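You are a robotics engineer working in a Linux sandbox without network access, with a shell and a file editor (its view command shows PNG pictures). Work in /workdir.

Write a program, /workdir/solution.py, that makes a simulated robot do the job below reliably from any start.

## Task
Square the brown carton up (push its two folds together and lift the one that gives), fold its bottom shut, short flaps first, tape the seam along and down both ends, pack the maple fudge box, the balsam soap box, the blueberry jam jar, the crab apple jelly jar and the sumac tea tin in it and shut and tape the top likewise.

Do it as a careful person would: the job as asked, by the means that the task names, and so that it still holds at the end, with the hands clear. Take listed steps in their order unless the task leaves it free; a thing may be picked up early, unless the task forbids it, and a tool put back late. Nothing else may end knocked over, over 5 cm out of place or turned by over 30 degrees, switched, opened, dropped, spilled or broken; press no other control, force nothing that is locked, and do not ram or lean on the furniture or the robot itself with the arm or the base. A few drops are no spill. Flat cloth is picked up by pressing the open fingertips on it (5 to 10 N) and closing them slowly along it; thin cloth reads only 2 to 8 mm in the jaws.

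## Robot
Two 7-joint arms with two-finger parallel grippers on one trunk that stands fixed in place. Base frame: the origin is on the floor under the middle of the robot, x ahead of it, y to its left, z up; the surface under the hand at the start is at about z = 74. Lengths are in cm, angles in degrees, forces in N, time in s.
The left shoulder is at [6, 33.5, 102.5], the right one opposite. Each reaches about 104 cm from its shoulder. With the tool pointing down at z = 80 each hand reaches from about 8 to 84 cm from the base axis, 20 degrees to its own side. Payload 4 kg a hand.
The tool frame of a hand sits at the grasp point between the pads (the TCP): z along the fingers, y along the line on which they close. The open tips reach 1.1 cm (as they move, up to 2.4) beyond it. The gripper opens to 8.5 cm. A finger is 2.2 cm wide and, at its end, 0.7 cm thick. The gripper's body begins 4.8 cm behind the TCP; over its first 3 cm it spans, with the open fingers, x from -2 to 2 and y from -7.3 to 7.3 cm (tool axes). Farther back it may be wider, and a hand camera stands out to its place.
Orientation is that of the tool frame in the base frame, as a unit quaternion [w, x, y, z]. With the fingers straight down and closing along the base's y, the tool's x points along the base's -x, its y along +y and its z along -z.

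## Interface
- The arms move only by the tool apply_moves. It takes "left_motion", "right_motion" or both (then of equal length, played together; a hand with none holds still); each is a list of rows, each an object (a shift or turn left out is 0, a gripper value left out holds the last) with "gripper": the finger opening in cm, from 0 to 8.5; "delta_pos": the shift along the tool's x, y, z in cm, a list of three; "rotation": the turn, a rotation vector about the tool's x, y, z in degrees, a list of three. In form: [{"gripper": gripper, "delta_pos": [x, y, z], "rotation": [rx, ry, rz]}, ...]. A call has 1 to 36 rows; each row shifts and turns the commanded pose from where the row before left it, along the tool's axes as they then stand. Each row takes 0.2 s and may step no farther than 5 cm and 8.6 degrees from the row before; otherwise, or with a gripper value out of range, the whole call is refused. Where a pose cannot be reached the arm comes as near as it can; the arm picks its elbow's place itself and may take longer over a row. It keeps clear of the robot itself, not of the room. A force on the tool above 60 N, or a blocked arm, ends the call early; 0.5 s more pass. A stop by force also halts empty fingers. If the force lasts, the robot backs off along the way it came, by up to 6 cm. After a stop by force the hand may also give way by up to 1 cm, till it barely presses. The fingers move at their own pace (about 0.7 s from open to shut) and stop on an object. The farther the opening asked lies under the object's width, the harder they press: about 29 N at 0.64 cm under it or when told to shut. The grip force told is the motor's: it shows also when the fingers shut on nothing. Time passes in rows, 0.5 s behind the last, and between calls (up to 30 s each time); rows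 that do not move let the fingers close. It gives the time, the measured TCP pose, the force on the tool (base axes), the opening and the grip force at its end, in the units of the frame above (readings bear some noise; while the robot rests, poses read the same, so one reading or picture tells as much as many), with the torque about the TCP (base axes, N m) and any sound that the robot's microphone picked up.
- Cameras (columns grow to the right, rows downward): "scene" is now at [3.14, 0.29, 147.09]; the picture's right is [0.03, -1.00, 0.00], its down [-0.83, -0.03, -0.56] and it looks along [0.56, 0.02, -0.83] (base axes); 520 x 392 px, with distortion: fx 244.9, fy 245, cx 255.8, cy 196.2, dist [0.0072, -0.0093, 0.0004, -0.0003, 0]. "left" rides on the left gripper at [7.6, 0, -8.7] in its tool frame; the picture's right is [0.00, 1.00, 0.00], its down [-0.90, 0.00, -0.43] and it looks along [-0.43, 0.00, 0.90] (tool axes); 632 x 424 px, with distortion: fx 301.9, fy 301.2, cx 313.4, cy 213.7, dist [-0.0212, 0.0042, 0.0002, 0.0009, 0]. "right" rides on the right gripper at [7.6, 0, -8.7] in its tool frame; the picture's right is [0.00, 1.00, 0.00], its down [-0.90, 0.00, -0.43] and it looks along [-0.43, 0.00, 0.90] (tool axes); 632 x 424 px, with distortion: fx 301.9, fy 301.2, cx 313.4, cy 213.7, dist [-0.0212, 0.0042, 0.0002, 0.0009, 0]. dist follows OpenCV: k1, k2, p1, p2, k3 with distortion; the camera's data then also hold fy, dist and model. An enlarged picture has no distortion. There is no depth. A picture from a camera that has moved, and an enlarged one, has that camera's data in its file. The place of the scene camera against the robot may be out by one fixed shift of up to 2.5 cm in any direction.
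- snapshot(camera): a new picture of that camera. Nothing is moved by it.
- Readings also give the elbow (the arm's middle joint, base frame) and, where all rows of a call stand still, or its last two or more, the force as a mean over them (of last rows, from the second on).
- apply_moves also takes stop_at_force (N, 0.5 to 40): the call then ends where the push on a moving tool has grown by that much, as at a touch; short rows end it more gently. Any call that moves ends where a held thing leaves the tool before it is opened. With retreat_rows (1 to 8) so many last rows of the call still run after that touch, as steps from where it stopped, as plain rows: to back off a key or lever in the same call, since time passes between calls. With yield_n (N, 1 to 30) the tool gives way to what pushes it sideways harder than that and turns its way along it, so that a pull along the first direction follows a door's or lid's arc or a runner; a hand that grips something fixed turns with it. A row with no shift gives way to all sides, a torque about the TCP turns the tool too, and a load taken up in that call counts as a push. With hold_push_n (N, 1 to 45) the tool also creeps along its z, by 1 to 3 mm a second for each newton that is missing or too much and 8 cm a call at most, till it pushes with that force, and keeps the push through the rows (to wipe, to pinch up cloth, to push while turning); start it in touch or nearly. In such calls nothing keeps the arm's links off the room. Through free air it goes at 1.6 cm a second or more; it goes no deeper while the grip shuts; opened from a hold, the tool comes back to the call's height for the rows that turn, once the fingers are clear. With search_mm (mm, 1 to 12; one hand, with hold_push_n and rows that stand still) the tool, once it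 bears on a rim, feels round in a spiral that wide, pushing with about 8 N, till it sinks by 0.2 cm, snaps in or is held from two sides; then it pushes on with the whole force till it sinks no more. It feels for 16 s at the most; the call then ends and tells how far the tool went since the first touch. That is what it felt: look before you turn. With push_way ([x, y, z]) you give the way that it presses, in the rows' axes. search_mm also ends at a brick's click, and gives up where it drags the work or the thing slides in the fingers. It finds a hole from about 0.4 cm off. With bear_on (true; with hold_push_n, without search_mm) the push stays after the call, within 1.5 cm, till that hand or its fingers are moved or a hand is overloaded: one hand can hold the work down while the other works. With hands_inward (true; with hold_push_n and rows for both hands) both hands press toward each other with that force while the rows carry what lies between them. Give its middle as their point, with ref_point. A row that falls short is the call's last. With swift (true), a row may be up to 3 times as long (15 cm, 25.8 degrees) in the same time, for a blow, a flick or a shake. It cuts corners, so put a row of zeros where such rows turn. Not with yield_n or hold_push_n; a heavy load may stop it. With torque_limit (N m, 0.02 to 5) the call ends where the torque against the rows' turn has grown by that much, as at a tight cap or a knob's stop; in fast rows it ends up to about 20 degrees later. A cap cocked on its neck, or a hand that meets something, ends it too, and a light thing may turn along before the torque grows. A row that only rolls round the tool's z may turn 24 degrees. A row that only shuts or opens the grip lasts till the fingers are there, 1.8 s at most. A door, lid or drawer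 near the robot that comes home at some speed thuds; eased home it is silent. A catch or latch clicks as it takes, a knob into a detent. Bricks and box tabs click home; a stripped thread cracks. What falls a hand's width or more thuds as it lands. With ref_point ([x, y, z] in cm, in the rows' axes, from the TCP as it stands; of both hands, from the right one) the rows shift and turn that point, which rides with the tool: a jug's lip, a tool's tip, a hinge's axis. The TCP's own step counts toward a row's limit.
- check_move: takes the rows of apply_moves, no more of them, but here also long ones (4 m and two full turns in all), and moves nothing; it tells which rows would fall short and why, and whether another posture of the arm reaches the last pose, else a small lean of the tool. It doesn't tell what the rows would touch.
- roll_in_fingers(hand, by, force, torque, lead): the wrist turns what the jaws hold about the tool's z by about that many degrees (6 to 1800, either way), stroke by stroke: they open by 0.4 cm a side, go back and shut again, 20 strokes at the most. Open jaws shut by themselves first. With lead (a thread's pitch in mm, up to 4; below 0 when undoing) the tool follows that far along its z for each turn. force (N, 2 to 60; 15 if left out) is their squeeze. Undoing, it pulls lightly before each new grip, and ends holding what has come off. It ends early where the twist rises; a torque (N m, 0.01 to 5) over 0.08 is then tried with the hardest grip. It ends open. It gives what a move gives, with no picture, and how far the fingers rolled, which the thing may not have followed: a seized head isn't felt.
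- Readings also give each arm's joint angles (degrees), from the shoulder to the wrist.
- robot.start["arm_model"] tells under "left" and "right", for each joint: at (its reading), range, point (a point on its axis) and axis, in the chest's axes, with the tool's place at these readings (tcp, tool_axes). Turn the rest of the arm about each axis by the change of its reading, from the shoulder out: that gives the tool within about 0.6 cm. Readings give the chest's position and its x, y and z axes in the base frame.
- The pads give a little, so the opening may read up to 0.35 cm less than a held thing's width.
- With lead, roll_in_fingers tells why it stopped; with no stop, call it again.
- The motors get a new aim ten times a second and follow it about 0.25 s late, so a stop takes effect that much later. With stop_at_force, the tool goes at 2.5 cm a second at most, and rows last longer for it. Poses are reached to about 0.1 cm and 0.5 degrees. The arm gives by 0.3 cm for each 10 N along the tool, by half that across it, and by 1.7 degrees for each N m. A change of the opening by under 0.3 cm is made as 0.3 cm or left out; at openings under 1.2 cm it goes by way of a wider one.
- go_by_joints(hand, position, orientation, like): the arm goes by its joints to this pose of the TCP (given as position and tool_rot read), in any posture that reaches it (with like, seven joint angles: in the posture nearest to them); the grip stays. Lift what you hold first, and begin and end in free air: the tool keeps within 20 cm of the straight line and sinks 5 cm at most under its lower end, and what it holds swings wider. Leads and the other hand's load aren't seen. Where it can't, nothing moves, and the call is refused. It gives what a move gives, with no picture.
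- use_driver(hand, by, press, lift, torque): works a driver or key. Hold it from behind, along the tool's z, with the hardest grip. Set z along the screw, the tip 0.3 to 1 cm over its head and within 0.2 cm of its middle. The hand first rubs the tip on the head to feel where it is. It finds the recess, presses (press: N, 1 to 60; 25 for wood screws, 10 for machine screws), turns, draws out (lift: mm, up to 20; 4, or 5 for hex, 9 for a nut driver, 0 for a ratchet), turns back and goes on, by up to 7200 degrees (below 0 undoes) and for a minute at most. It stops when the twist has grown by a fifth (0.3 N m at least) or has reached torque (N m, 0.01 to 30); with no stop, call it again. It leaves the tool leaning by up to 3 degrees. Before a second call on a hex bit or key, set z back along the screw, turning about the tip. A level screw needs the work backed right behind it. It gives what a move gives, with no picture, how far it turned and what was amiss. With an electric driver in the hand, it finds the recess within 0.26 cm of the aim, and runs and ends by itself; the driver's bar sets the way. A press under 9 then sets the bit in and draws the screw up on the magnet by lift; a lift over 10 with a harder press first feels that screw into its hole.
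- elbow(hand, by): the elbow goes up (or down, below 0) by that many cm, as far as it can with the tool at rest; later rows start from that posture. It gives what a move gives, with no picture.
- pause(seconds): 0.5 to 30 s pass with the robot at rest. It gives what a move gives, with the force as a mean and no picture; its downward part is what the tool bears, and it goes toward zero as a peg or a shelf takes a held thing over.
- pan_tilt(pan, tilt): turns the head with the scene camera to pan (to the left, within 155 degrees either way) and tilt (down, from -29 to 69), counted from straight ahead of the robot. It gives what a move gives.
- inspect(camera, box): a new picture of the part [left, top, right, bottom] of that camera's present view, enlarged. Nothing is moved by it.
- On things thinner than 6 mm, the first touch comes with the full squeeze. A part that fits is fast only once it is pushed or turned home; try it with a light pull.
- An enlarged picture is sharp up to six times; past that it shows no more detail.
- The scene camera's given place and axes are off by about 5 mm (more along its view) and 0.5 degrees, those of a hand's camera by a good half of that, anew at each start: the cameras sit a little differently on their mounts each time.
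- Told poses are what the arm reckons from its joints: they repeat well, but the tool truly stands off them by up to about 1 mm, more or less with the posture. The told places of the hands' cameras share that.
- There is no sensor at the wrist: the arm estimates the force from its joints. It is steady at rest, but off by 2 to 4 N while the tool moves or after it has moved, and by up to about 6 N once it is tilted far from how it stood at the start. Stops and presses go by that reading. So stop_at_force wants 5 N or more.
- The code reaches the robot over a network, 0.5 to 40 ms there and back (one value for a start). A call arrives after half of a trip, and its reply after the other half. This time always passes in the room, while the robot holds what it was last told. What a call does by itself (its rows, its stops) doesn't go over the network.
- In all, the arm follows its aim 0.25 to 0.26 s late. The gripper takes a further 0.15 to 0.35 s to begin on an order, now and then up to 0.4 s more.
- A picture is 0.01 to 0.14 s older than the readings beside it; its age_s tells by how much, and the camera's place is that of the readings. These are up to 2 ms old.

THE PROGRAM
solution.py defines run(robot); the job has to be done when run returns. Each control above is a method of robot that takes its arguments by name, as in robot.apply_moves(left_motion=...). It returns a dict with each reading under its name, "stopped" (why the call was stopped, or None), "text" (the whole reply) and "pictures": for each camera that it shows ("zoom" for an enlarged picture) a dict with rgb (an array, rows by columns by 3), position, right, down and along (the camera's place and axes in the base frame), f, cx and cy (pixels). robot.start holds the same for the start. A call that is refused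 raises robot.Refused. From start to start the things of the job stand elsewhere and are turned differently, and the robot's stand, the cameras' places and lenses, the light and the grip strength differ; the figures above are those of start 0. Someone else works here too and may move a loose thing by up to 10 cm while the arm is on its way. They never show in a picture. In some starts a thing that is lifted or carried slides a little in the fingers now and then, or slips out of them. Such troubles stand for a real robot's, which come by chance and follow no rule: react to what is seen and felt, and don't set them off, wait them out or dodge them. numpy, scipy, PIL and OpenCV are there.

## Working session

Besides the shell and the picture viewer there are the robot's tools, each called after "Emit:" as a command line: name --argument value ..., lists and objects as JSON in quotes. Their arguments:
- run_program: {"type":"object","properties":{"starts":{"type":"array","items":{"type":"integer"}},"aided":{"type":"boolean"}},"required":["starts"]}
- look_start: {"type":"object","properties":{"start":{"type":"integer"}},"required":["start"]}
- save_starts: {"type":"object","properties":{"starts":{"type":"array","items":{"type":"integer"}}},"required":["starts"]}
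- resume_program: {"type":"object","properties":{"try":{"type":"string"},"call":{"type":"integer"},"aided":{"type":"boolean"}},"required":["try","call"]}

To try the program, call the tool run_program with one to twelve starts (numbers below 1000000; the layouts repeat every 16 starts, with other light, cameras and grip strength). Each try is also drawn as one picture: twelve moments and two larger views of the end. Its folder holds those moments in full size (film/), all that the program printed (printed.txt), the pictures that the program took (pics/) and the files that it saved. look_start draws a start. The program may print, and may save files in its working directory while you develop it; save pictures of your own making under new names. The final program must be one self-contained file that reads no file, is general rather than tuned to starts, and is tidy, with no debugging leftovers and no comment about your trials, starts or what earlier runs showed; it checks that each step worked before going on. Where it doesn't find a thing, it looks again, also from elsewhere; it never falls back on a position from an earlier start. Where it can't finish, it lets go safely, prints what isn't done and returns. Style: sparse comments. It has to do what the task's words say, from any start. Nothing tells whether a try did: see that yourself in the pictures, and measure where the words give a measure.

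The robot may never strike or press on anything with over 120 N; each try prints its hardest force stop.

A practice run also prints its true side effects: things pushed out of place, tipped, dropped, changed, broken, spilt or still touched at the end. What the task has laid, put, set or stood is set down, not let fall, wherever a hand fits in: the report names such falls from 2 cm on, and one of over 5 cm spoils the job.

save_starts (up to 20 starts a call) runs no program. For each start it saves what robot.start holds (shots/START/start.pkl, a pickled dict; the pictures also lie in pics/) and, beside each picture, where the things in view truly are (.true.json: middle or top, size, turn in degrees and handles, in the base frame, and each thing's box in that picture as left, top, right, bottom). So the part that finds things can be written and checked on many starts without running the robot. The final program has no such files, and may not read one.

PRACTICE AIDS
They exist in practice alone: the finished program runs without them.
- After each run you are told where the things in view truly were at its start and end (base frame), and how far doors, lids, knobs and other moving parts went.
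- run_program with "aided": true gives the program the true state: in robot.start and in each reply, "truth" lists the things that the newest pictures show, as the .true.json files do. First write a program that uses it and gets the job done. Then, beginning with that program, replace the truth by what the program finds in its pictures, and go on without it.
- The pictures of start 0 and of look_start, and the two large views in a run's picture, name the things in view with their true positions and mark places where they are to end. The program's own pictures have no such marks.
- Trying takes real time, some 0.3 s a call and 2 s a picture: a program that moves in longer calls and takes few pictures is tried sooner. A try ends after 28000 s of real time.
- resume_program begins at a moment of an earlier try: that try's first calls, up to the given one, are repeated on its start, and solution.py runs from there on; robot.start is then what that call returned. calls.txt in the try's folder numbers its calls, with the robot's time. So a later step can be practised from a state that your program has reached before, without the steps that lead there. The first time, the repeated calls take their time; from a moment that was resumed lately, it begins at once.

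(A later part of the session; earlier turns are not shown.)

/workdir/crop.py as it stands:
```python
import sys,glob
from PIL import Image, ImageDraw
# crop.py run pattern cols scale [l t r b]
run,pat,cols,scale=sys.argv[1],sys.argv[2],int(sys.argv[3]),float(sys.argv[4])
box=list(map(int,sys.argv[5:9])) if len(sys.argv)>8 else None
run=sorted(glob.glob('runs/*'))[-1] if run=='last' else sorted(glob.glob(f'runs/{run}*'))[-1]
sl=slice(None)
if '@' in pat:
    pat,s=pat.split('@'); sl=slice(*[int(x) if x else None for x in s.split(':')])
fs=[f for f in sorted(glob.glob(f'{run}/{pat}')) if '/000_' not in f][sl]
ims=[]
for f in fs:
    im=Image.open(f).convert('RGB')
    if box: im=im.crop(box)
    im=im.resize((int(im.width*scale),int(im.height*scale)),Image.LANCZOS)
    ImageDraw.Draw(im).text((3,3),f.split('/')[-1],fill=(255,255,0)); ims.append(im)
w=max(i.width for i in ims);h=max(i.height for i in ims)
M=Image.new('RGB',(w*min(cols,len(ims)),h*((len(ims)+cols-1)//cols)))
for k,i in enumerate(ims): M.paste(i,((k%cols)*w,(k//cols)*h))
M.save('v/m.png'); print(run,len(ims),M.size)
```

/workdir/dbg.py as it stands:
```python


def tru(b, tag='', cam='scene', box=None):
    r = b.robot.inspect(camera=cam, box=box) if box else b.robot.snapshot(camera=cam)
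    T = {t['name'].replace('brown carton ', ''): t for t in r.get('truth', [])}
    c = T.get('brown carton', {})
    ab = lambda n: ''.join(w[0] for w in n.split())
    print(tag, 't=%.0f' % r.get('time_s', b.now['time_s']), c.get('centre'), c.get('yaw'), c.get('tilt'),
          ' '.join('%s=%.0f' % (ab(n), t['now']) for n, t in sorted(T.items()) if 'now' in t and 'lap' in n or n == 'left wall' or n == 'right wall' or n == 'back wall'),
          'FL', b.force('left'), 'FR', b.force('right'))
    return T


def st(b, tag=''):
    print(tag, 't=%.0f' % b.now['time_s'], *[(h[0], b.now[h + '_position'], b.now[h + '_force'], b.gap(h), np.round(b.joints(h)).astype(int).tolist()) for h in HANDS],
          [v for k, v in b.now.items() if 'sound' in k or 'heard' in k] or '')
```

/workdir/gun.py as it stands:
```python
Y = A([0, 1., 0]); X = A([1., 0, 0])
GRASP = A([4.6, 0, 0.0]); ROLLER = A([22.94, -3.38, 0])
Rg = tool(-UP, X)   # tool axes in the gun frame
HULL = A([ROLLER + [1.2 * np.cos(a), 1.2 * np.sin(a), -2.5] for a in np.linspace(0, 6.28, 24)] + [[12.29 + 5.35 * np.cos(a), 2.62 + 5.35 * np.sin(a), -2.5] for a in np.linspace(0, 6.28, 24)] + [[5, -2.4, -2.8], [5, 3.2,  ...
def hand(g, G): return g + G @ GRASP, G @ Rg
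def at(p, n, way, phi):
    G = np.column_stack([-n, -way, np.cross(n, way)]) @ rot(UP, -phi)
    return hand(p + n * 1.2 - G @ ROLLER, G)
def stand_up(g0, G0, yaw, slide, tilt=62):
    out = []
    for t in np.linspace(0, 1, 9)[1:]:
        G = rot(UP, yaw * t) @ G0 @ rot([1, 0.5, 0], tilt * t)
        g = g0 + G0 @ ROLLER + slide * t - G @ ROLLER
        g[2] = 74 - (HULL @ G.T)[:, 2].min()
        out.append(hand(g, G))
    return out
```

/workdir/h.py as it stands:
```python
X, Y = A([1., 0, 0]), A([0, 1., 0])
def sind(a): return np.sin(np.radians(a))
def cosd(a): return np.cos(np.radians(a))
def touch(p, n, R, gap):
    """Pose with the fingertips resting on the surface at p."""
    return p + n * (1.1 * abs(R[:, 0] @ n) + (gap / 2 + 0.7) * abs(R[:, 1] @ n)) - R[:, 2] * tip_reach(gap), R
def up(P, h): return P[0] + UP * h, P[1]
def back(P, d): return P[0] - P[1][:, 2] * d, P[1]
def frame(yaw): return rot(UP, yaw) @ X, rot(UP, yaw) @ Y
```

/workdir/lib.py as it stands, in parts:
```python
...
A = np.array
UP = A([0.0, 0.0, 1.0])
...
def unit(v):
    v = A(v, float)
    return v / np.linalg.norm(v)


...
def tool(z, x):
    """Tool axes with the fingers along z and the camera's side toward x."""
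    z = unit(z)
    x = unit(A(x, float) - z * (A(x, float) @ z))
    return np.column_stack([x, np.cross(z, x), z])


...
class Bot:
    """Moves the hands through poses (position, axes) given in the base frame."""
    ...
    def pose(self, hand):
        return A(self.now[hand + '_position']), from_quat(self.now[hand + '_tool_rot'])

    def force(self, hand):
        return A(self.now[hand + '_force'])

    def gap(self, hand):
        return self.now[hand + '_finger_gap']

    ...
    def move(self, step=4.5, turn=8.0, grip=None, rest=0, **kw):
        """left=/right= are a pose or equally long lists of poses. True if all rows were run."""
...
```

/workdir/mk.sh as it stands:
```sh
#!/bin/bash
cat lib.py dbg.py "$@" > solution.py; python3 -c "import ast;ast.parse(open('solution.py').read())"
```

Emit:
resume_program --try "runs/032_start7" --call 149 --aided true

```text
start 7: the program ran to its end; ended at 328 s after 29 calls; force stops 0; side effects: gift tape gun is still touched; picture: runs/033_start7/film.png
truly, at the start (base frame, cm): brown carton middle [42.0, -9.5, 74.2], turned -90.0 degrees; maple fudge box middle [49.1, 7.8, 75.7], turned -24.0 degrees; brown carton inside top [37.5, -9.5, 82.8], turned -90.0 degrees; balsam soap box middle [48.7, 28.8, 75.4], turned -76.0 degrees; blueberry jam jar middle [61.5, 16.0, 77.0], turned -51.0 degrees; crab apple jelly jar middle [28.8, 28.1, 77.0], turned 13.0 degrees; sumac tea tin middle [28.4, 7.9, 77.1], turned -94.0 degrees; brown carton back top flap middle [51.4, -26.5, 75.2], turned to 0.0 degrees (shut 90.0, open 0.0); brown carton front top flap middle [51.4, -9.5, 74.2], turned to 0.0 degrees (shut 90.0, open 0.0); brown carton left top flap middle [51.0, -6.0, 74.9],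 turned to 0.0 degrees (shut 90.0, open 0.0); brown carton back wall middle [42.0, -26.5, 75.2], turned to 178.0 degrees (shut 90.0, open 0.0); brown carton left wall middle [42.0, -6.0, 74.9], turned to 2.0 degrees (shut 90.0, open 0.0); brown carton back bottom flap middle [32.6, -26.5, 75.2], turned to 0.0 degrees (shut 90.0, open 0.0); brown carton front bottom flap middle [32.6, -9.5, 74.2], turned to 0.0 degrees (shut 90.0, open 0.0); brown carton left bottom flap middle [33.0, -6.0, 74.9], turned to 0.0 degrees (shut 90.0, open 0.0); carton leaflet middle [82.9, -18.0, 87.3], turned -90.0 degrees
truly, at the end (base frame, cm): brown carton middle [43.1, -11.6, 87.6], turned -165.0 degrees; maple fudge box middle [49.1, 7.8, 75.7], turned -24.0 degrees; brown carton inside top [45.4, -20.0, 92.1], turned -165.0 degrees; balsam soap box middle [48.7, 28.8, 75.4], turned -76.0 degrees; blueberry jam jar middle [61.5, 16.0, 77.0], turned -51.0 degrees; crab apple jelly jar middle [28.8, 28.1, 77.0], turned 13.0 degrees; sumac tea tin middle [28.4, 7.9, 77.1], turned -94.0 degrees; red tape gun middle [46.3, -38.2, 110.2], turned 6.0 degrees; brown carton left bottom flap middle [53.0, -17.9, 92.3], turned to 90.0 degrees (shut 90.0, open 0.0); brown carton front bottom flap middle [44.2, -15.7, 92.7], turned to 90.3 degrees (shut 90.0, open 0.0); brown carton left wall middle [57.1, -16.8, 87.6], turned to 89.8 degrees (shut 90.0, open 0.0); brown carton back bottom flap middle [46.5, -24.2, 92.7], turned to 90.3 degrees (shut 90.0, open 0.0); brown carton front top flap middle [43.1, -11.6, 78.3], turned to 0.0 degrees (shut 90.0, open 0.0); brown carton right bottom flap middle [37.8, -22.0, 92.3], turned to 90.0 degrees (shut 90.0, open 0.0); brown carton left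 top flap middle [57.1, -16.8, 78.7], turned to -0.0 degrees (shut 90.0, open 0.0); brown carton back wall middle [47.6, -28.4, 87.6], turned to 90.2 degrees (shut 90.0, open 0.0)
truly, parts that move: brown carton back top flap turns from 90 (shut) to 0 (open) degrees: 0 at the start, 0 to 0 on the way, 0 at the end; brown carton front top flap turns from 90 (shut) to 0 (open) degrees: 0 at the start, -1.7 to 0.9 on the way, 0 at the end; brown carton left top flap turns from 90 (shut) to 0 (open) degrees: 0 at the start, 0 to 0 on the way, -0 at the end; brown carton back wall turns from 90 (shut) to 0 (open) degrees: 178 at the start, 90.1 to 178 on the way, 90.2 at the end; brown carton left wall turns from 90 (shut) to 0 (open) degrees: 2 at the start, 2 to 89.9 on the way, 89.8 at the end; brown carton back bottom flap turns from 90 (shut) to 0 (open) degrees: 0 at the start, 0 to 90.3 on the way, 90.3 at the end; brown carton front bottom flap turns from 90 (shut) to 0 (open) degrees: 0 at the start, 0 to 90.3 on the way, 90.3 at the end; brown carton left bottom flap turns from 90 (shut) to 0 (open) degrees: 0 at the start, 0 to 90 on the way, 90 at the end
corner [ 6.91 -1.5  -0.41] 2.2 rip
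7 [ 8.16  2.2  -0.95] 2.23 rip
2 [ 7.03  5.6  -0.94] 2.23 rip
!! stopped in row 4 (left hand): the held thing left the tool; the commanded pose is now the measured one []
L [ 5.56  0.2  -0.4 ] 2.2 None
-6 [ 6.85  3.8  -0.66] 2.2 rip, rip
-12 [ 8.35  4.3  -0.7 ] 2.23 rip, rip
corner [ 5.3   7.4  -1.04] 2.23 None
down1 [ 5.09  7.6  -1.12] 2.41 None
down2 [ 3.97  8.6  -1.24] 2.56 rip
down3 [ 7.47 25.4  -1.21] 2.63 None
down4 [16.93 33.9  -1.04] 2.77 None
down5 [ 9.29  7.5  -1.08] 3.1 rip
down6 [ 4.73  9.5  -1.8 ] 3.17 None
phi37 [ 4.38  6.5  -1.81] 3.24 None
phi41 [ 1.67  9.8  -2.  ] 3.28 None
phi45 [ 1.55 11.2  -2.29] 3.31 None
phi49 [ 0.87 14.7  -2.77] 3.35 None
phi53 [ 3.08 17.5  -2.88] 3.46 rip
 t=319 ('l', [43.3, -12.39, 95.03], [-1.3, 3.0, 21.7], 5.26, [6, 35, -48, 107, -163, -12, -161]) ('r', [22.36, -25.79, 104.06], [8.7, 2.5, 11.4], 3.53, [-88, 74, -75, 127, -13, 70, -25]) 
 t=322 ('l', [43.33, -12.44, 95.05], [-2.3, 2.7, 22.1], 5.15, [6, 36, -48, 107, -163, -12, -161]) ('r', [42.9, -38.99, 114.71], [1.9, 3.0, -4.6], 2.23, [-68, 68, -72, 73, -25, 105, -60]) ['rip, snap']
!! stopped in row 4 (left hand): the held thing left the tool; the commanded pose is now the measured one []
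scene t=326 [43.1, -11.6, 87.6] -165.0 90 bbf=90 bw=90 fbf=90 ftf=0 lbf=90 lw=90 rbf=90 rw=90 FL [ 0.4  1.4 -0.5] FR [ 2.8  2.1 -3.8]
!! None [('left hand out of reach, approached as far as the arm can', 'row 8 (row 8: joint 5, 7 at its end (1 is at the shoulder); short by 0.8 cm and 4.0 degrees)')]
 t=328 ('l', [54.34, 1.92, 100.7], [2.5, 0.8, -1.0], 4.97, [-29, 58, -73, 88, -176, -45, -175]) ('r', [42.93, -39.0, 114.72], [2.5, 0.6, -4.2], 2.23, [-68, 68, -72, 74, -25, 105, -59]) 
left t=328 [43.1, -11.6, 87.6] -165.0 90 bbf=90 bw=90 fbf=90 ftf=0 lbf=90 ltf=-0 lw=90 rbf=90 rw=90 FL [ 2.5  0.8 -1. ] FR [ 2.5  0.6 -4.2]
```

```bash
cd /workdir && sed -n 150,160p runs/033_start7/calls.txt; cat > e.py <<'E'
def run(robot):
    b = Bot(robot)
    c = A([45.3, -19.85, 92.87]); s, l = frame(15)
    def rep(tag): print(tag, np.round([b.force('right') @ s, b.force('right')[2], A(b.now['right_torque']) @ l], 2), b.gap('right'), b.now.get('heard'))
    b.aim['right'] = at(c - s * 6 - UP * 0.6, UP, -s, -45)
    e = c - s * 12.33
    b.move(right=at(e - UP * 0.5, UP, -s, -55), step=1); rep('-12')
    b.move(right=at(e - UP * 0.6 - s * 1.0, UP, -s, -56), step=0.5); rep('-13')
    b.move(right=at(e - UP * 0.0 + s * 0.0, -s, -UP, 34), step=0.5); rep('c')
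    b.move(right=at(e - UP * 0.8 + s * 0.1, -s, -UP, 34), step=0.5); rep('c2')
    b.move(right=at(e - UP * 1.2 + s * 1.2, -s, -UP, 34), step=0.5); rep('c3')
    for d in (2, 3, 4, 5, 6):
        b.move(right=at(e - UP * d + s * 1.2, -s, -UP, 34), step=0.5); rep('down%d' % d)
    for phi in (37, 41, 45, 49, 53):
        b.move(right=at(e - UP * 6 + s * (1.2 - (phi - 34) / 20), -s, -UP, phi), turn=2); rep('phi%d' % phi)
        if 'snap' in b.now.get('heard', ''): break
    b.move(right=at(e - UP * 6 - s * 2, -s, -UP, 50), step=1); st(b)
    b.move(right=[at(e + UP * 4 - s * 2, -s, -UP, 53), at(c - l * 18 + UP * 2 - s * 4, UP, -s, -20)], step=3); st(b)
    L = b.pose('left')
    for i in range(2):
        b.move(left=up(L, 4), step=1)
    b.move(left=back(up(L, 4), 10))
    tru(b, 'scene', box=[210, 160, 310, 260])
    p = c + s * 19 + l * 20 + UP * 6
    z = unit(c + s * 12 - UP * 6 - p)
    b.move(left=(p, tool(z, s + UP * 0.3))); st(b)
    tru(b, 'left', cam='left')
E
./mk.sh h.py gun.py e.py; cat > v/two.py <<'E'
import sys,glob
from PIL import Image
run=sorted(glob.glob('runs/*'))[-1]
ims=[]
for a in sys.argv[1:]:
    pat,i=a.split('@'); ims.append(Image.open(sorted(glob.glob(run+'/pics/*'+pat+'.png'))[int(i)]))
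m=Image.new('RGB',(sum(i.width for i in ims),max(i.height for i in ims))); x=0
for i in ims: m.paste(i,(x,0)); x+=i.width
m.save('v/m.png')
E
```

```text
150 288.9 s apply_moves
151 290.6 s apply_moves
152 292.1 s apply_moves
153 293.7 s apply_moves
154 294.8 s apply_moves
155 299.1 s apply_moves
156 300.8 s apply_moves
157 303.6 s apply_moves
158 306.1 s apply_moves
159 307.8 s apply_moves
160 308.7 s apply_moves
```

Emit:
resume_program --try "runs/033_start7" --call 157 --aided true

```text
start 7: the program ran to its end; ended at 330 s after 23 calls; force stops 0; side effects: gift tape gun is still touched; picture: runs/034_start7/film.png
truly, at the start (base frame, cm): brown carton middle [42.0, -9.5, 74.2], turned -90.0 degrees; maple fudge box middle [49.1, 7.8, 75.7], turned -24.0 degrees; brown carton inside top [37.5, -9.5, 82.8], turned -90.0 degrees; balsam soap box middle [48.7, 28.8, 75.4], turned -76.0 degrees; blueberry jam jar middle [61.5, 16.0, 77.0], turned -51.0 degrees; crab apple jelly jar middle [28.8, 28.1, 77.0], turned 13.0 degrees; sumac tea tin middle [28.4, 7.9, 77.1], turned -94.0 degrees; brown carton back top flap middle [51.4, -26.5, 75.2], turned to 0.0 degrees (shut 90.0, open 0.0); brown carton front top flap middle [51.4, -9.5, 74.2], turned to 0.0 degrees (shut 90.0, open 0.0); brown carton left top flap middle [51.0, -6.0, 74.9], turned to 0.0 degrees (shut 90.0, open 0.0); brown carton back wall middle [42.0, -26.5, 75.2], turned to 178.0 degrees (shut 90.0, open 0.0); brown carton left wall middle [42.0, -6.0, 74.9], turned to 2.0 degrees (shut 90.0, open 0.0); brown carton back bottom flap middle [32.6, -26.5, 75.2], turned to 0.0 degrees (shut 90.0, open 0.0); brown carton front bottom flap middle [32.6, -9.5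, 74.2], turned to 0.0 degrees (shut 90.0, open 0.0); brown carton left bottom flap middle [33.0, -6.0, 74.9], turned to 0.0 degrees (shut 90.0, open 0.0); carton leaflet middle [82.9, -18.0, 87.3], turned -90.0 degrees
truly, at the end (base frame, cm): brown carton middle [43.8, -11.1, 87.6], turned -162.0 degrees; maple fudge box middle [49.1, 7.8, 75.7], turned -24.0 degrees; brown carton inside top [46.4, -19.4, 92.1], turned -162.0 degrees; balsam soap box middle [48.7, 28.8, 75.4], turned -76.0 degrees; blueberry jam jar middle [61.5, 16.0, 77.0], turned -51.0 degrees; crab apple jelly jar middle [28.8, 28.1, 77.0], turned 13.0 degrees; sumac tea tin middle [28.4, 7.9, 77.1], turned -94.0 degrees; red tape gun middle [45.9, -38.1, 111.4], turned 25.0 degrees; brown carton left bottom flap middle [53.9, -17.1, 92.3], turned to 90.0 degrees (shut 90.0, open 0.0); brown carton front bottom flap middle [45.1, -15.3, 92.7], turned to 90.3 degrees (shut 90.0, open 0.0); brown carton left wall middle [58.1, -15.8, 87.6], turned to 89.9 degrees (shut 90.0, open 0.0); brown carton back bottom flap middle [47.7, -23.6, 92.7], turned to 90.2 degrees (shut 90.0, open 0.0); brown carton front top flap middle [43.8, -11.2, 78.3], turned to 0.5 degrees (shut 90.0, open 0.0); brown carton left top flap middle [58.1, -15.8, 78.7], turned to -0.0 degrees (shut 90.0, open 0.0); brown carton right bottom flap middle [38.9, -21.8, 92.3], turned to 90.0 degrees (shut 90.0, open 0.0); brown carton back wall middle [49.0, -27.7, 87.6], turned to 90.1 degrees (shut 90.0, open 0.0)
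truly, parts that move: brown carton back top flap turns from 90 (shut) to 0 (open) degrees: 0 at the start, 0 to 0 on the way, 0 at the end; brown carton front top flap turns from 90 (shut) to 0 (open) degrees: 0 at the start, -1.5 to 1 on the way, 0.5 at the end; brown carton left top flap turns from 90 (shut) to 0 (open) degrees: 0 at the start, 0 to 0 on the way, -0 at the end; brown carton back wall turns from 90 (shut) to 0 (open) degrees: 178 at the start, 90.1 to 178 on the way, 90.1 at the end; brown carton left wall turns from 90 (shut) to 0 (open) degrees: 2 at the start, 2 to 89.9 on the way, 89.9 at the end; brown carton back bottom flap turns from 90 (shut) to 0 (open) degrees: 0 at the start, 0 to 90.3 on the way, 90.2 at the end; brown carton front bottom flap turns from 90 (shut) to 0 (open) degrees: 0 at the start, 0 to 90.3 on the way, 90.3 at the end; brown carton left bottom flap turns from 90 (shut) to 0 (open) degrees: 0 at the start, 0 to 90 on the way, 90 at the end
-12 [ 7.98  2.6  -0.45] 2.2 rip, rip
-13 [ 5.21 -0.3   0.1 ] 2.2 None
c [ 1.18  7.4  -0.61] 2.2 None
c2 [-7.9  16.4  -0.89] 2.23 None
c3 [-15.2   18.9   -0.99] 2.27 None
down2 [-15.27  19.7   -0.98] 2.38 None
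down3 [-15.87  24.4   -1.09] 2.52 None
down4 [-14.77  50.2   -1.31] 2.52 None
down5 [-13.21  55.    -1.41] 2.56 None
down6 [-12.58  57.2   -1.49] 2.56 None
phi37 [-13.82  56.2   -1.67] 2.63 None
phi41 [-18.51  50.2   -2.79] 2.66 None
phi45 [-22.32  36.9   -3.21] 2.77 None
phi49 [-22.18  39.    -3.28] 2.77 None
phi53 [-20.7   41.8   -3.38] 2.77 None
 t=321 ('l', [44.13, -12.01, 94.97], [8.3, 4.3, 20.8], 5.4, [8, 34, -46, 108, -162, -10, -162]) ('r', [20.37, -26.02, 104.4], [-14.1, -8.0, 40.2], 2.92, [-91, 75, -77, 129, -11, 71, -22]) 
 t=325 ('l', [44.17, -12.13, 94.99], [8.1, 3.0, 21.5], 5.36, [8, 34, -46, 107, -162, -10, -162]) ('r', [43.03, -38.97, 114.7], [4.6, 0.7, -1.8], 2.23, [-68, 67, -72, 73, -25, 105, -59]) ['snap']
!! stopped in row 5 (left hand): the held thing left the tool; the commanded pose is now the measured one []
scene t=328 [43.8, -11.1, 87.6] -162.0 90 bbf=90 bw=90 fbf=90 ftf=0 lbf=90 lw=90 rbf=90 rw=90 FL [ 1.   0.8 -0.9] FR [ 5.3 -0.3 -2.4]
!! None [('left hand out of reach, approached as far as the arm can', 'row 8 (row 8: joint 5, 7 at its end (1 is at the shoulder); short by 0.7 cm and 3.0 degrees)')]
 t=330 ('l', [54.63, 2.04, 100.6], [0.9, 1.0, -0.6], 4.97, [-29, 58, -72, 88, -176, -45, -174]) ('r', [43.02, -38.97, 114.71], [4.5, 0.2, -2.6], 2.23, [-68, 67, -72, 73, -25, 105, -59]) 
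left t=330 [43.8, -11.1, 87.6] -162.0 90 bbf=90 bw=90 fbf=90 ftf=0 lbf=90 ltf=-0 lw=90 rbf=90 rw=90 FL [ 0.9  1.  -0.6] FR [ 4.5  0.2 -2.6]
```

```bash
cd /workdir && python3 v/two.py zoom@-1 left@-1
```

```text
(no output)
```

View /workdir/v/m.png

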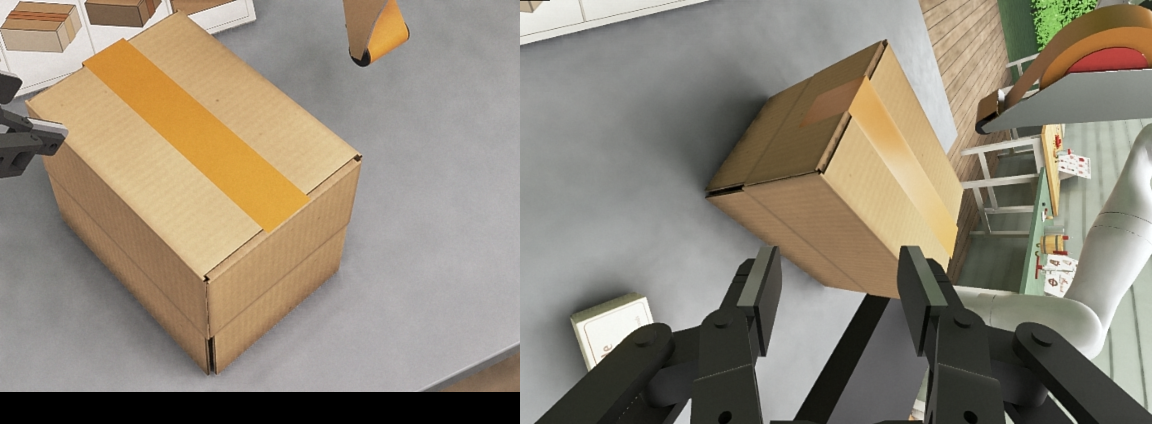

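```bash
cd /workdir && python3 - <<'E'
s=open('e.py').read()
a=s.index("    b.move(right=at(e - UP * 0.6 - s * 1.0"); b=s.index("    for d in (2, 3")
s=s[:a]+"""    b.move(right=at(e - UP * 0.4 - s * 1.0, UP, -s, -56), step=0.5); rep('-13')
    b.move(right=at(e + UP * 0.6 - s * 1.5, -s, -UP, 35), step=0.5); rep('c')
    b.move(right=at(e - UP * 1.5 - s * 1.0, -s, -UP, 35), step=0.5); rep('c2')
    for d in (-0.5, 0, 0.4, 0.8, 1.2):
        b.move(right=at(e - UP * 1.5 + s * d, -s, -UP, 35), step=0.5); rep('c3 %.1f' % d)
"""+s[b:].replace('-UP, 34)','-UP, 35)')
open('e.py','w').write(s)
E
./mk.sh h.py gun.py e.py
```

```text
(no output)
```

Emit:
resume_program --try "runs/033_start7" --call 157 --aided true

```text
start 7: the program ran to its end; ended at 332 s after 27 calls; force stops 0; side effects: gift tape gun is still touched; picture: runs/035_start7/film.png
truly, at the start (base frame, cm): brown carton middle [42.0, -9.5, 74.2], turned -90.0 degrees; maple fudge box middle [49.1, 7.8, 75.7], turned -24.0 degrees; brown carton inside top [37.5, -9.5, 82.8], turned -90.0 degrees; balsam soap box middle [48.7, 28.8, 75.4], turned -76.0 degrees; blueberry jam jar middle [61.5, 16.0, 77.0], turned -51.0 degrees; crab apple jelly jar middle [28.8, 28.1, 77.0], turned 13.0 degrees; sumac tea tin middle [28.4, 7.9, 77.1], turned -94.0 degrees; brown carton back top flap middle [51.4, -26.5, 75.2], turned to 0.0 degrees (shut 90.0, open 0.0); brown carton front top flap middle [51.4, -9.5, 74.2], turned to 0.0 degrees (shut 90.0, open 0.0); brown carton left top flap middle [51.0, -6.0, 74.9], turned to 0.0 degrees (shut 90.0, open 0.0); brown carton back wall middle [42.0, -26.5, 75.2], turned to 178.0 degrees (shut 90.0, open 0.0); brown carton left wall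 middle [42.0, -6.0, 74.9], turned to 2.0 degrees (shut 90.0, open 0.0); brown carton back bottom flap middle [32.6, -26.5, 75.2], turned to 0.0 degrees (shut 90.0, open 0.0); brown carton front bottom flap middle [32.6, -9.5, 74.2], turned to 0.0 degrees (shut 90.0, open 0.0); brown carton left bottom flap middle [33.0, -6.0, 74.9], turned to 0.0 degrees (shut 90.0, open 0.0); carton leaflet middle [82.9, -18.0, 87.3], turned -90.0 degrees
truly, at the end (base frame, cm): brown carton middle [43.1, -11.5, 87.6], turned -165.0 degrees; maple fudge box middle [49.1, 7.8, 75.7], turned -24.0 degrees; brown carton inside top [45.4, -19.8, 92.1], turned -165.0 degrees; balsam soap box middle [48.7, 28.8, 75.4], turned -76.0 degrees; blueberry jam jar middle [61.5, 16.0, 77.0], turned -51.0 degrees; crab apple jelly jar middle [28.8, 28.1, 77.0], turned 13.0 degrees; sumac tea tin middle [28.4, 7.9, 77.1], turned -94.0 degrees; red tape gun middle [46.0, -38.0, 110.9], turned 24.0 degrees; brown carton left bottom flap middle [52.9, -17.8, 92.3], turned to 90.0 degrees (shut 90.0, open 0.0); brown carton front bottom flap middle [44.2, -15.6, 92.7], turned to 90.2 degrees (shut 90.0, open 0.0); brown carton left wall middle [57.1, -16.7, 87.6], turned to 89.8 degrees (shut 90.0, open 0.0); brown carton back bottom flap middle [46.5, -24.1, 92.7], turned to 90.2 degrees (shut 90.0, open 0.0); brown carton front top flap middle [43.1, -11.5, 78.3], turned to 0.8 degrees (shut 90.0, open 0.0); brown carton right bottom flap middle [37.7, -21.9, 92.3], turned to 90.0 degrees (shut 90.0, open 0.0); brown carton left top flap middle [57.1, -16.7, 78.7], turned to -0.0 degrees (shut 90.0, open 0.0); brown carton back wall middle [47.6, -28.2, 87.6], turned to 90.2 degrees (shut 90.0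, open 0.0)
truly, parts that move: brown carton back top flap turns from 90 (shut) to 0 (open) degrees: 0 at the start, 0 to 0 on the way, 0 at the end; brown carton front top flap turns from 90 (shut) to 0 (open) degrees: 0 at the start, -1.5 to 0.8 on the way, 0.8 at the end; brown carton left top flap turns from 90 (shut) to 0 (open) degrees: 0 at the start, 0 to 0 on the way, -0 at the end; brown carton back wall turns from 90 (shut) to 0 (open) degrees: 178 at the start, 90.2 to 178 on the way, 90.2 at the end; brown carton left wall turns from 90 (shut) to 0 (open) degrees: 2 at the start, 2 to 89.8 on the way, 89.8 at the end; brown carton back bottom flap turns from 90 (shut) to 0 (open) degrees: 0 at the start, 0 to 90.3 on the way, 90.2 at the end; brown carton front bottom flap turns from 90 (shut) to 0 (open) degrees: 0 at the start, 0 to 90.3 on the way, 90.2 at the end; brown carton left bottom flap turns from 90 (shut) to 0 (open) degrees: 0 at the start, 0 to 90 on the way, 90 at the end
-12 [ 7.98  2.6  -0.45] 2.2 rip, rip
-13 [ 7.   -2.3   0.15] 2.2 None
c [ 6.12 -1.7   0.07] 2.2 None
c2 [ 4.33 -0.8   0.12] 2.2 None
c3 -0.5 [ 0.8  -1.    0.32] 2.2 None
c3 0.0 [-2.48 -1.4   0.69] 2.23 rip
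c3 0.4 [-4.49 -0.8   0.91] 2.23 None
c3 0.8 [-3.66 -1.9   0.72] 2.3 None
c3 1.2 [-2.8  -3.1   0.73] 2.41 None
down2 [-0.9 -2.   0.8] 2.41 None
down3 [-0.46 -0.8   0.88] 2.41 rip
down4 [-0.2  -1.9   0.91] 2.45 None
down5 [-0.37 -1.    0.75] 2.45 None
down6 [-0.36 -1.5   0.94] 2.45 None
phi37 [ 0.13 -4.5   0.76] 2.45 None
phi41 [ 4.46 -5.5   0.3 ] 2.45 None
phi45 [-0.62 -3.8   0.45] 2.45 None
phi49 [-1.49 -1.8   0.4 ] 2.45 None
phi53 [-4.31  0.8   0.51] 2.45 None
 t=324 ('l', [43.31, -12.41, 95.05], [-1.6, 2.6, 22.0], 5.26, [6, 35, -48, 107, -163, -12, -161]) ('r', [21.5, -26.0, 103.0], [5.8, 2.0, -4.0], 2.27, [-89, 75, -74, 128, -11, 70, -25]) 
 t=327 ('l', [43.31, -12.41, 95.05], [-2.0, 2.9, 22.1], 5.26, [6, 35, -48, 107, -163, -12, -161]) ('r', [42.94, -38.95, 114.7], [3.0, 1.5, -4.3], 2.23, [-68, 68, -73, 73, -24, 105, -60]) ['snap']
!! stopped in row 5 (left hand): the held thing left the tool; the commanded pose is now the measured one []
scene t=330 [43.1, -11.5, 87.6] -165.0 90 bbf=90 bw=90 fbf=90 ftf=1 lbf=90 lw=90 rbf=90 rw=90 FL [ 0.6 -0.1 -0.7] FR [ 2.4  0.2 -3.8]
!! None [('left hand out of reach, approached as far as the arm can', 'row 8 (row 8: joint 5, 7 at its end (1 is at the shoulder); short by 0.7 cm and 3.0 degrees)')]
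 t=332 ('l', [54.55, 1.98, 100.57], [1.3, 0.8, 0.1], 5.04, [-29, 59, -74, 87, -175, -45, -175]) ('r', [42.97, -38.95, 114.7], [2.5, 0.3, -4.2], 2.23, [-68, 68, -73, 73, -24, 105, -60]) 
left t=332 [43.1, -11.5, 87.6] -165.0 90 bbf=90 bw=90 fbf=90 ftf=1 lbf=90 ltf=-0 lw=90 rbf=90 FL [1.3 0.8 0.1] FR [ 2.5  0.3 -4.2]
```

```bash
cd /workdir && python3 v/two.py zoom@-1 left@-1
```

```text
(no output)
```

View /workdir/v/m.png

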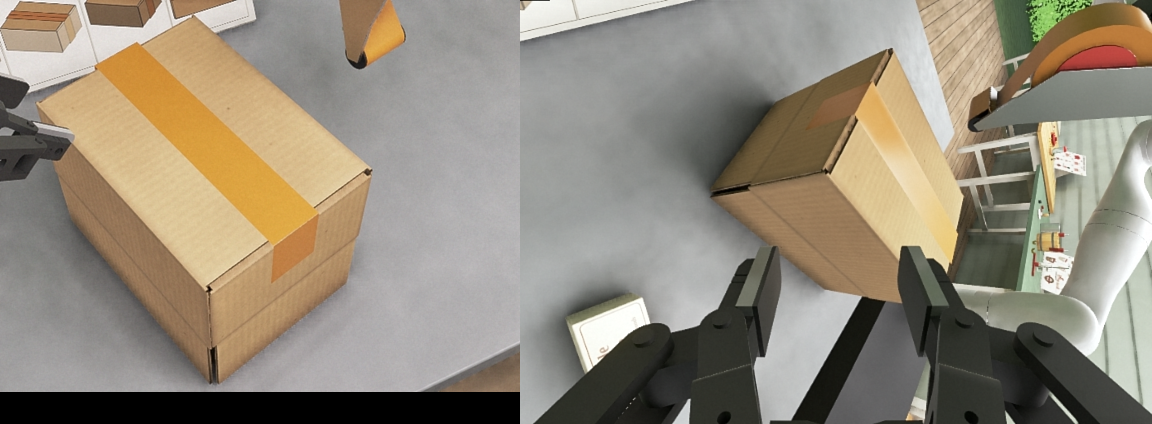

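```bash
cd /workdir
sed -n 168,175p runs/035_start7/calls.txt; cat > e.py <<'E'
def run(robot):
    b = Bot(robot)
    c = A([45.3, -19.85, 92.87]); s, l = frame(15)
    def rep(tag): print(tag, np.round([b.force('right') @ s, b.force('right')[2], A(b.now['right_torque']) @ l], 2), b.gap('right'), b.now.get('heard'))
    e = c - s * 12.33
    b.aim['right'] = at(e - UP * 6 + s * 1.2, -s, -UP, 35)
    for phi in (42, 48, 52, 56, 60, 64, 68, 72, 76):
        off = max(0, 2.52 * sind(phi) - cosd(phi) - 1.2)
        b.move(right=at(e - UP * 6 + s * (0.4 - off), -s, -UP, phi), turn=3); rep('phi%d' % phi)
        if 'snap' in b.now.get('heard', ''): break
    for d in (1, 2, 3, 4, 6, 8):
        b.move(right=at(e - UP * 6 - s * d, -s, -UP, phi), step=1); rep('out%d' % d)
    tru(b, 'scene', box=[210, 160, 310, 260])
E
./mk.sh h.py gun.py e.py
```

```text
168 315.1 s apply_moves
169 316.0 s apply_moves
170 316.9 s apply_moves
171 317.8 s apply_moves
172 318.6 s apply_moves
173 319.5 s apply_moves
174 320.4 s apply_moves
175 321.3 s apply_moves
```

Emit:
resume_program --try "runs/035_start7" --call 171 --aided true

```text
start 7: the program ran to its end; ended at 332 s after 16 calls; force stops 0; side effects: gift carton front bottom is still touched; gift tape gun is still touched; picture: runs/036_start7/film.png
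truly, at the start (base frame, cm): brown carton middle [42.0, -9.5, 74.2], turned -90.0 degrees; maple fudge box middle [49.1, 7.8, 75.7], turned -24.0 degrees; brown carton inside top [37.5, -9.5, 82.8], turned -90.0 degrees; balsam soap box middle [48.7, 28.8, 75.4], turned -76.0 degrees; blueberry jam jar middle [61.5, 16.0, 77.0], turned -51.0 degrees; crab apple jelly jar middle [28.8, 28.1, 77.0], turned 13.0 degrees; sumac tea tin middle [28.4, 7.9, 77.1], turned -94.0 degrees; brown carton back top flap middle [51.4, -26.5, 75.2], turned to 0.0 degrees (shut 90.0, open 0.0); brown carton front top flap middle [51.4, -9.5, 74.2], turned to 0.0 degrees (shut 90.0, open 0.0); brown carton left top flap middle [51.0, -6.0, 74.9], turned to 0.0 degrees (shut 90.0, open 0.0); brown carton back wall middle [42.0, -26.5, 75.2], turned to 178.0 degrees (shut 90.0, open 0.0); brown carton left wall middle [42.0, -6.0, 74.9], turned to 2.0 degrees (shut 90.0, open 0.0); brown carton back bottom flap middle [32.6, -26.5, 75.2], turned to 0.0 degrees (shut 90.0, open 0.0); brown carton front bottom flap middle [32.6, -9.5, 74.2], turned to 0.0 degrees (shut 90.0, open 0.0); brown carton left bottom flap middle [33.0, -6.0, 74.9], turned to 0.0 degrees (shut 90.0, open 0.0); carton leaflet middle [82.9, -18.0, 87.3], turned -90.0 degrees
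truly, at the end (base frame, cm): brown carton middle [43.3, -11.8, 87.6], turned -165.0 degrees; maple fudge box middle [49.1, 7.8, 75.7], turned -24.0 degrees; brown carton inside top [45.6, -20.2, 92.1], turned -165.0 degrees; balsam soap box middle [48.7, 28.8, 75.4], turned -76.0 degrees; blueberry jam jar middle [61.5, 16.0, 77.0], turned -51.0 degrees; crab apple jelly jar middle [28.8, 28.1, 77.0], turned 13.0 degrees; sumac tea tin middle [28.4, 7.9, 77.1], turned -94.0 degrees; brown carton front bottom flap middle [44.4, -16.0, 92.7], turned to 90.3 degrees (shut 90.0, open 0.0); red tape gun middle [26.0, -24.8, 101.5], turned 18.0 degrees; brown carton right bottom flap middle [38.0, -22.3, 92.3], turned to 90.0 degrees (shut 90.0, open 0.0); brown carton left bottom flap middle [53.2, -18.1, 92.3], turned to 90.0 degrees (shut 90.0, open 0.0); brown carton back bottom flap middle [46.7, -24.4, 92.7], turned to 90.3 degrees (shut 90.0, open 0.0); brown carton right wall middle [33.8, -23.4, 87.6], turned to 89.9 degrees (shut 90.0, open 0.0); brown carton left wall middle [57.3, -17.0, 87.6], turned to 89.9 degrees (shut 90.0, open 0.0); brown carton front top flap middle [43.3, -11.7, 78.3], turned to -1.8 degrees (shut 90.0, open 0.0); brown carton back wall middle [47.8, -28.6, 87.6], turned to 90.1 degrees (shut 90.0, open 0.0)
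truly, parts that move: brown carton back top flap turns from 90 (shut) to 0 (open) degrees: 0 at the start, 0 to 0 on the way, 0 at the end; brown carton front top flap turns from 90 (shut) to 0 (open) degrees: 0 at the start, -2 to 0 on the way, -1.8 at the end; brown carton left top flap turns from 90 (shut) to 0 (open) degrees: 0 at the start, 0 to 0 on the way, 0 at the end; brown carton back wall turns from 90 (shut) to 0 (open) degrees: 178 at the start, 90.1 to 178 on the way, 90.1 at the end; brown carton left wall turns from 90 (shut) to 0 (open) degrees: 2 at the start, 2 to 89.9 on the way, 89.9 at the end; brown carton back bottom flap turns from 90 (shut) to 0 (open) degrees: 0 at the start, 0 to 90.3 on the way, 90.3 at the end; brown carton front bottom flap turns from 90 (shut) to 0 (open) degrees: 0 at the start, 0 to 90.3 on the way, 90.3 at the end; brown carton left bottom flap turns from 90 (shut) to 0 (open) degrees: 0 at the start, 0 to 90 on the way, 90 at the end
phi42 [ 4.28 -5.    0.08] 2.45 None
phi48 [-0.05 -2.8   0.2 ] 2.45 None
phi52 [-1.8  -0.9   0.35] 2.45 None
phi56 [-4.51  2.2   0.7 ] 2.45 None
phi60 [-7.29  5.5   0.78] 2.45 None
phi64 [-9.35  6.3   0.97] 2.48 None
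phi68 [-10.73  13.9    0.94] 2.48 None
phi72 [-12.85  18.7    0.88] 2.48 None
phi76 [-12.3  21.8   0.8] 2.52 None
out1 [-7.74 19.4   0.39] 2.52 None
out2 [-1.4   9.2   0.21] 2.48 None
out3 [4.32 0.3  0.  ] 2.38 None
out4 [ 5.22 -2.3  -0.05] 2.23 None
out6 [ 7.36 -3.    0.06] 2.23 None
out8 [ 7.41 -3.9   0.04] 2.23 None
scene t=332 [43.3, -11.8, 87.6] -165.0 90 bbf=90 bw=90 fbf=90 ftf=-2 lbf=90 lw=90 rbf=90 rw=90 FL [-2.4  2.2 23.7] FR [ 7.3  1.4 -3.9]
```

```bash
cd /workdir && python3 crop.py last 'pics/*zoom.png@-1:' 1 1.8; ls runs/036_start7/film
```

```text
runs/036_start7 1 (936, 705)
00_301s.png
01_301s.png
02_301s.png
03_317s.png
04_317s.png
05_317s.png
06_317s.png
07_317s.png
08_317s.png
09_332s.png
10_332s.png
11_332s.png
```

View /workdir/v/m.png

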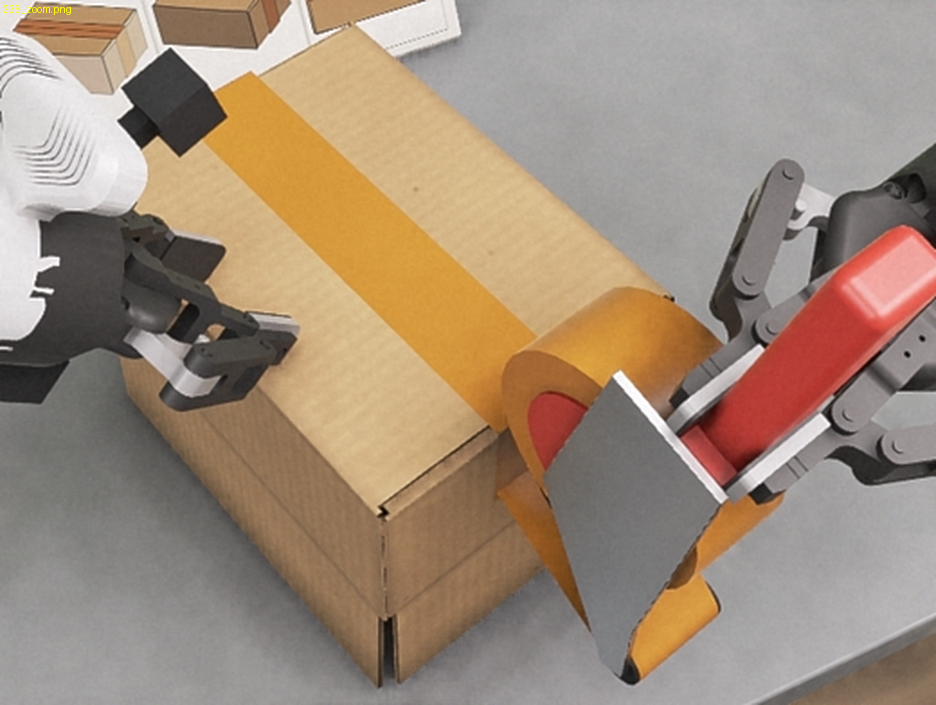

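```bash
cd /workdir && tail -1 runs/036_start7/calls.txt; cat > e.py <<'E'
def run(robot):
    b = Bot(robot)
    c = A([45.3, -19.85, 92.87]); s, l = frame(15)
    def rep(tag): print(tag, np.round([b.force('right') @ s, b.force('right')[2], A(b.now['right_torque']) @ l], 2), b.gap('right'), b.now.get('heard'))
    e = c - s * 12.33
    b.aim['right'] = at(e - UP * 6 - s * 8, -s, -UP, 76)
    for d in range(2, 22, 2):
        b.move(right=at(e - UP * (6 - d) - s * 8, -s, -UP, 76), step=2); rep('up%d' % d)
        if 'snap' in b.now.get('heard', ''): break
    tru(b, 'scene', box=[210, 160, 310, 260])
E
./mk.sh h.py gun.py e.py
```

```text
187 331.8 s inspect
```

Emit:
resume_program --try "runs/036_start7" --call 187 --aided false

```text
start 7: the program ran to its end; ended at 334 s after 4 calls; force stops 0; side effects: gift carton front bottom is still touched; gift tape gun is still touched; picture: runs/037_start7/film.png
truly, at the start (base frame, cm): brown carton middle [42.0, -9.5, 74.2], turned -90.0 degrees; maple fudge box middle [49.1, 7.8, 75.7], turned -24.0 degrees; brown carton inside top [37.5, -9.5, 82.8], turned -90.0 degrees; balsam soap box middle [48.7, 28.8, 75.4], turned -76.0 degrees; blueberry jam jar middle [61.5, 16.0, 77.0], turned -51.0 degrees; crab apple jelly jar middle [28.8, 28.1, 77.0], turned 13.0 degrees; sumac tea tin middle [28.4, 7.9, 77.1], turned -94.0 degrees; brown carton back top flap middle [51.4, -26.5, 75.2], turned to 0.0 degrees (shut 90.0, open 0.0); brown carton front top flap middle [51.4, -9.5, 74.2], turned to 0.0 degrees (shut 90.0, open 0.0); brown carton left top flap middle [51.0, -6.0, 74.9], turned to 0.0 degrees (shut 90.0, open 0.0); brown carton back wall middle [42.0, -26.5, 75.2],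 turned to 178.0 degrees (shut 90.0, open 0.0); brown carton left wall middle [42.0, -6.0, 74.9], turned to 2.0 degrees (shut 90.0, open 0.0); brown carton back bottom flap middle [32.6, -26.5, 75.2], turned to 0.0 degrees (shut 90.0, open 0.0); brown carton front bottom flap middle [32.6, -9.5, 74.2], turned to 0.0 degrees (shut 90.0, open 0.0); brown carton left bottom flap middle [33.0, -6.0, 74.9], turned to 0.0 degrees (shut 90.0, open 0.0); carton leaflet middle [82.9, -18.0, 87.3], turned -90.0 degrees
truly, at the end (base frame, cm): brown carton middle [43.3, -11.8, 87.6], turned -165.0 degrees; maple fudge box middle [49.1, 7.8, 75.7], turned -24.0 degrees; brown carton inside top [45.6, -20.2, 92.1], turned -165.0 degrees; balsam soap box middle [48.7, 28.8, 75.4], turned -76.0 degrees; blueberry jam jar middle [61.5, 16.0, 77.0], turned -51.0 degrees; crab apple jelly jar middle [28.8, 28.1, 77.0], turned 13.0 degrees; sumac tea tin middle [28.4, 7.9, 77.1], turned -94.0 degrees; brown carton front bottom flap middle [44.4, -16.0, 92.7], turned to 90.3 degrees (shut 90.0, open 0.0); red tape gun middle [25.9, -24.9, 107.6], turned 18.0 degrees; brown carton right bottom flap middle [38.0, -22.3, 92.3], turned to 90.0 degrees (shut 90.0, open 0.0); brown carton left bottom flap middle [53.2, -18.2, 92.3], turned to 90.0 degrees (shut 90.0, open 0.0); brown carton back bottom flap middle [46.7, -24.4, 92.7], turned to 90.2 degrees (shut 90.0, open 0.0); brown carton right wall middle [33.8, -23.4, 87.6], turned to 89.9 degrees (shut 90.0, open 0.0); brown carton left wall middle [57.3, -17.0, 87.6], turned to 89.9 degrees (shut 90.0, open 0.0); brown carton front top flap middle [43.3, -11.7, 78.3], turned to -1.9 degrees (shut 90.0, open 0.0); brown carton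 back wall middle [47.8, -28.6, 87.6], turned to 90.1 degrees (shut 90.0, open 0.0)
truly, parts that move: brown carton back top flap turns from 90 (shut) to 0 (open) degrees: 0 at the start, 0 to 0 on the way, 0 at the end; brown carton front top flap turns from 90 (shut) to 0 (open) degrees: 0 at the start, -2 to 0 on the way, -1.9 at the end; brown carton left top flap turns from 90 (shut) to 0 (open) degrees: 0 at the start, 0 to 0 on the way, 0 at the end; brown carton back wall turns from 90 (shut) to 0 (open) degrees: 178 at the start, 90.1 to 178 on the way, 90.1 at the end; brown carton left wall turns from 90 (shut) to 0 (open) degrees: 2 at the start, 2 to 89.9 on the way, 89.9 at the end; brown carton back bottom flap turns from 90 (shut) to 0 (open) degrees: 0 at the start, 0 to 90.3 on the way, 90.2 at the end; brown carton front bottom flap turns from 90 (shut) to 0 (open) degrees: 0 at the start, 0 to 90.3 on the way, 90.3 at the end; brown carton left bottom flap turns from 90 (shut) to 0 (open) degrees: 0 at the start, 0 to 90 on the way, 90 at the end
up2 [ 4.33 -5.2   0.02] 2.23 None
up4 [ 5.92 -5.1  -0.03] 2.23 None
up6 [ 5.14 -4.5  -0.02] 2.23 snap
scene t=334 None None None  FL [-2.5  2.  22. ] FR [ 5.4 -0.3 -4.5]
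```

```bash
cd /workdir
cat > e.py <<'E'
def run(robot):
    b = Bot(robot)
    c = A([45.3, -19.85, 92.87]); s, l = frame(15)
    def tq(): return A(b.now['right_torque']) @ l
    def rep(tag): print(tag, np.round([b.force('right') @ s, b.force('right')[2], tq()], 2), b.gap('right'), b.now.get('heard'))
    b.aim['right'] = at(c - s * 6 - UP * 0.6, UP, -s, -45)
    e = c - s * 12.33
    b.move(right=[at(e - UP * 0.5, UP, -s, -52), at(e - UP * 0.4 - s * 1.0, UP, -s, -55), at(e + UP * 0.6 - s * 1.6, -s, -UP, 35), at(e - UP * 1.5 - s * 1.5, -s, -UP, 35)], step=0.8); rep('c2')
    t0 = tq()
    for d in np.arange(-1.2, 1.6, 0.3):
        b.move(right=at(e - UP * 1.5 + s * d, -s, -UP, 35)); rep('c3 %.1f' % d)
        if tq() - t0 > 0.4: break
    d += 0.2
    b.move(right=at(e - UP * 4.8 + s * d, -s, -UP, 35), step=0.5); rep('down')
    d -= 1.0
    b.move(right=at(e - UP * 4.8 + s * d, -s, -UP, 35), step=0.5); rep('off')
    b.move(right=at(e - UP * 7.6 + s * d, -s, -UP, 35), step=0.5); rep('down')
    for phi in range(38, 66, 3):
        b.move(right=at(e - UP * 7.6 + s * d, -s, -UP, phi)); rep('phi%d' % phi)
        if 'snap' in b.now.get('heard', ''): break
    b.move(right=at(e - UP * 6 - s * 3, -s, -UP, 50), step=1); st(b)
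    b.move(right=[at(e + UP * 4 - s * 2, -s, -UP, 53), at(c - l * 18 + UP * 2 - s * 4, UP, -s, -20)], step=3); st(b)
    tru(b, 'scene', box=[210, 160, 310, 260])
E
./mk.sh h.py gun.py e.py
```

```text
(no output)
```

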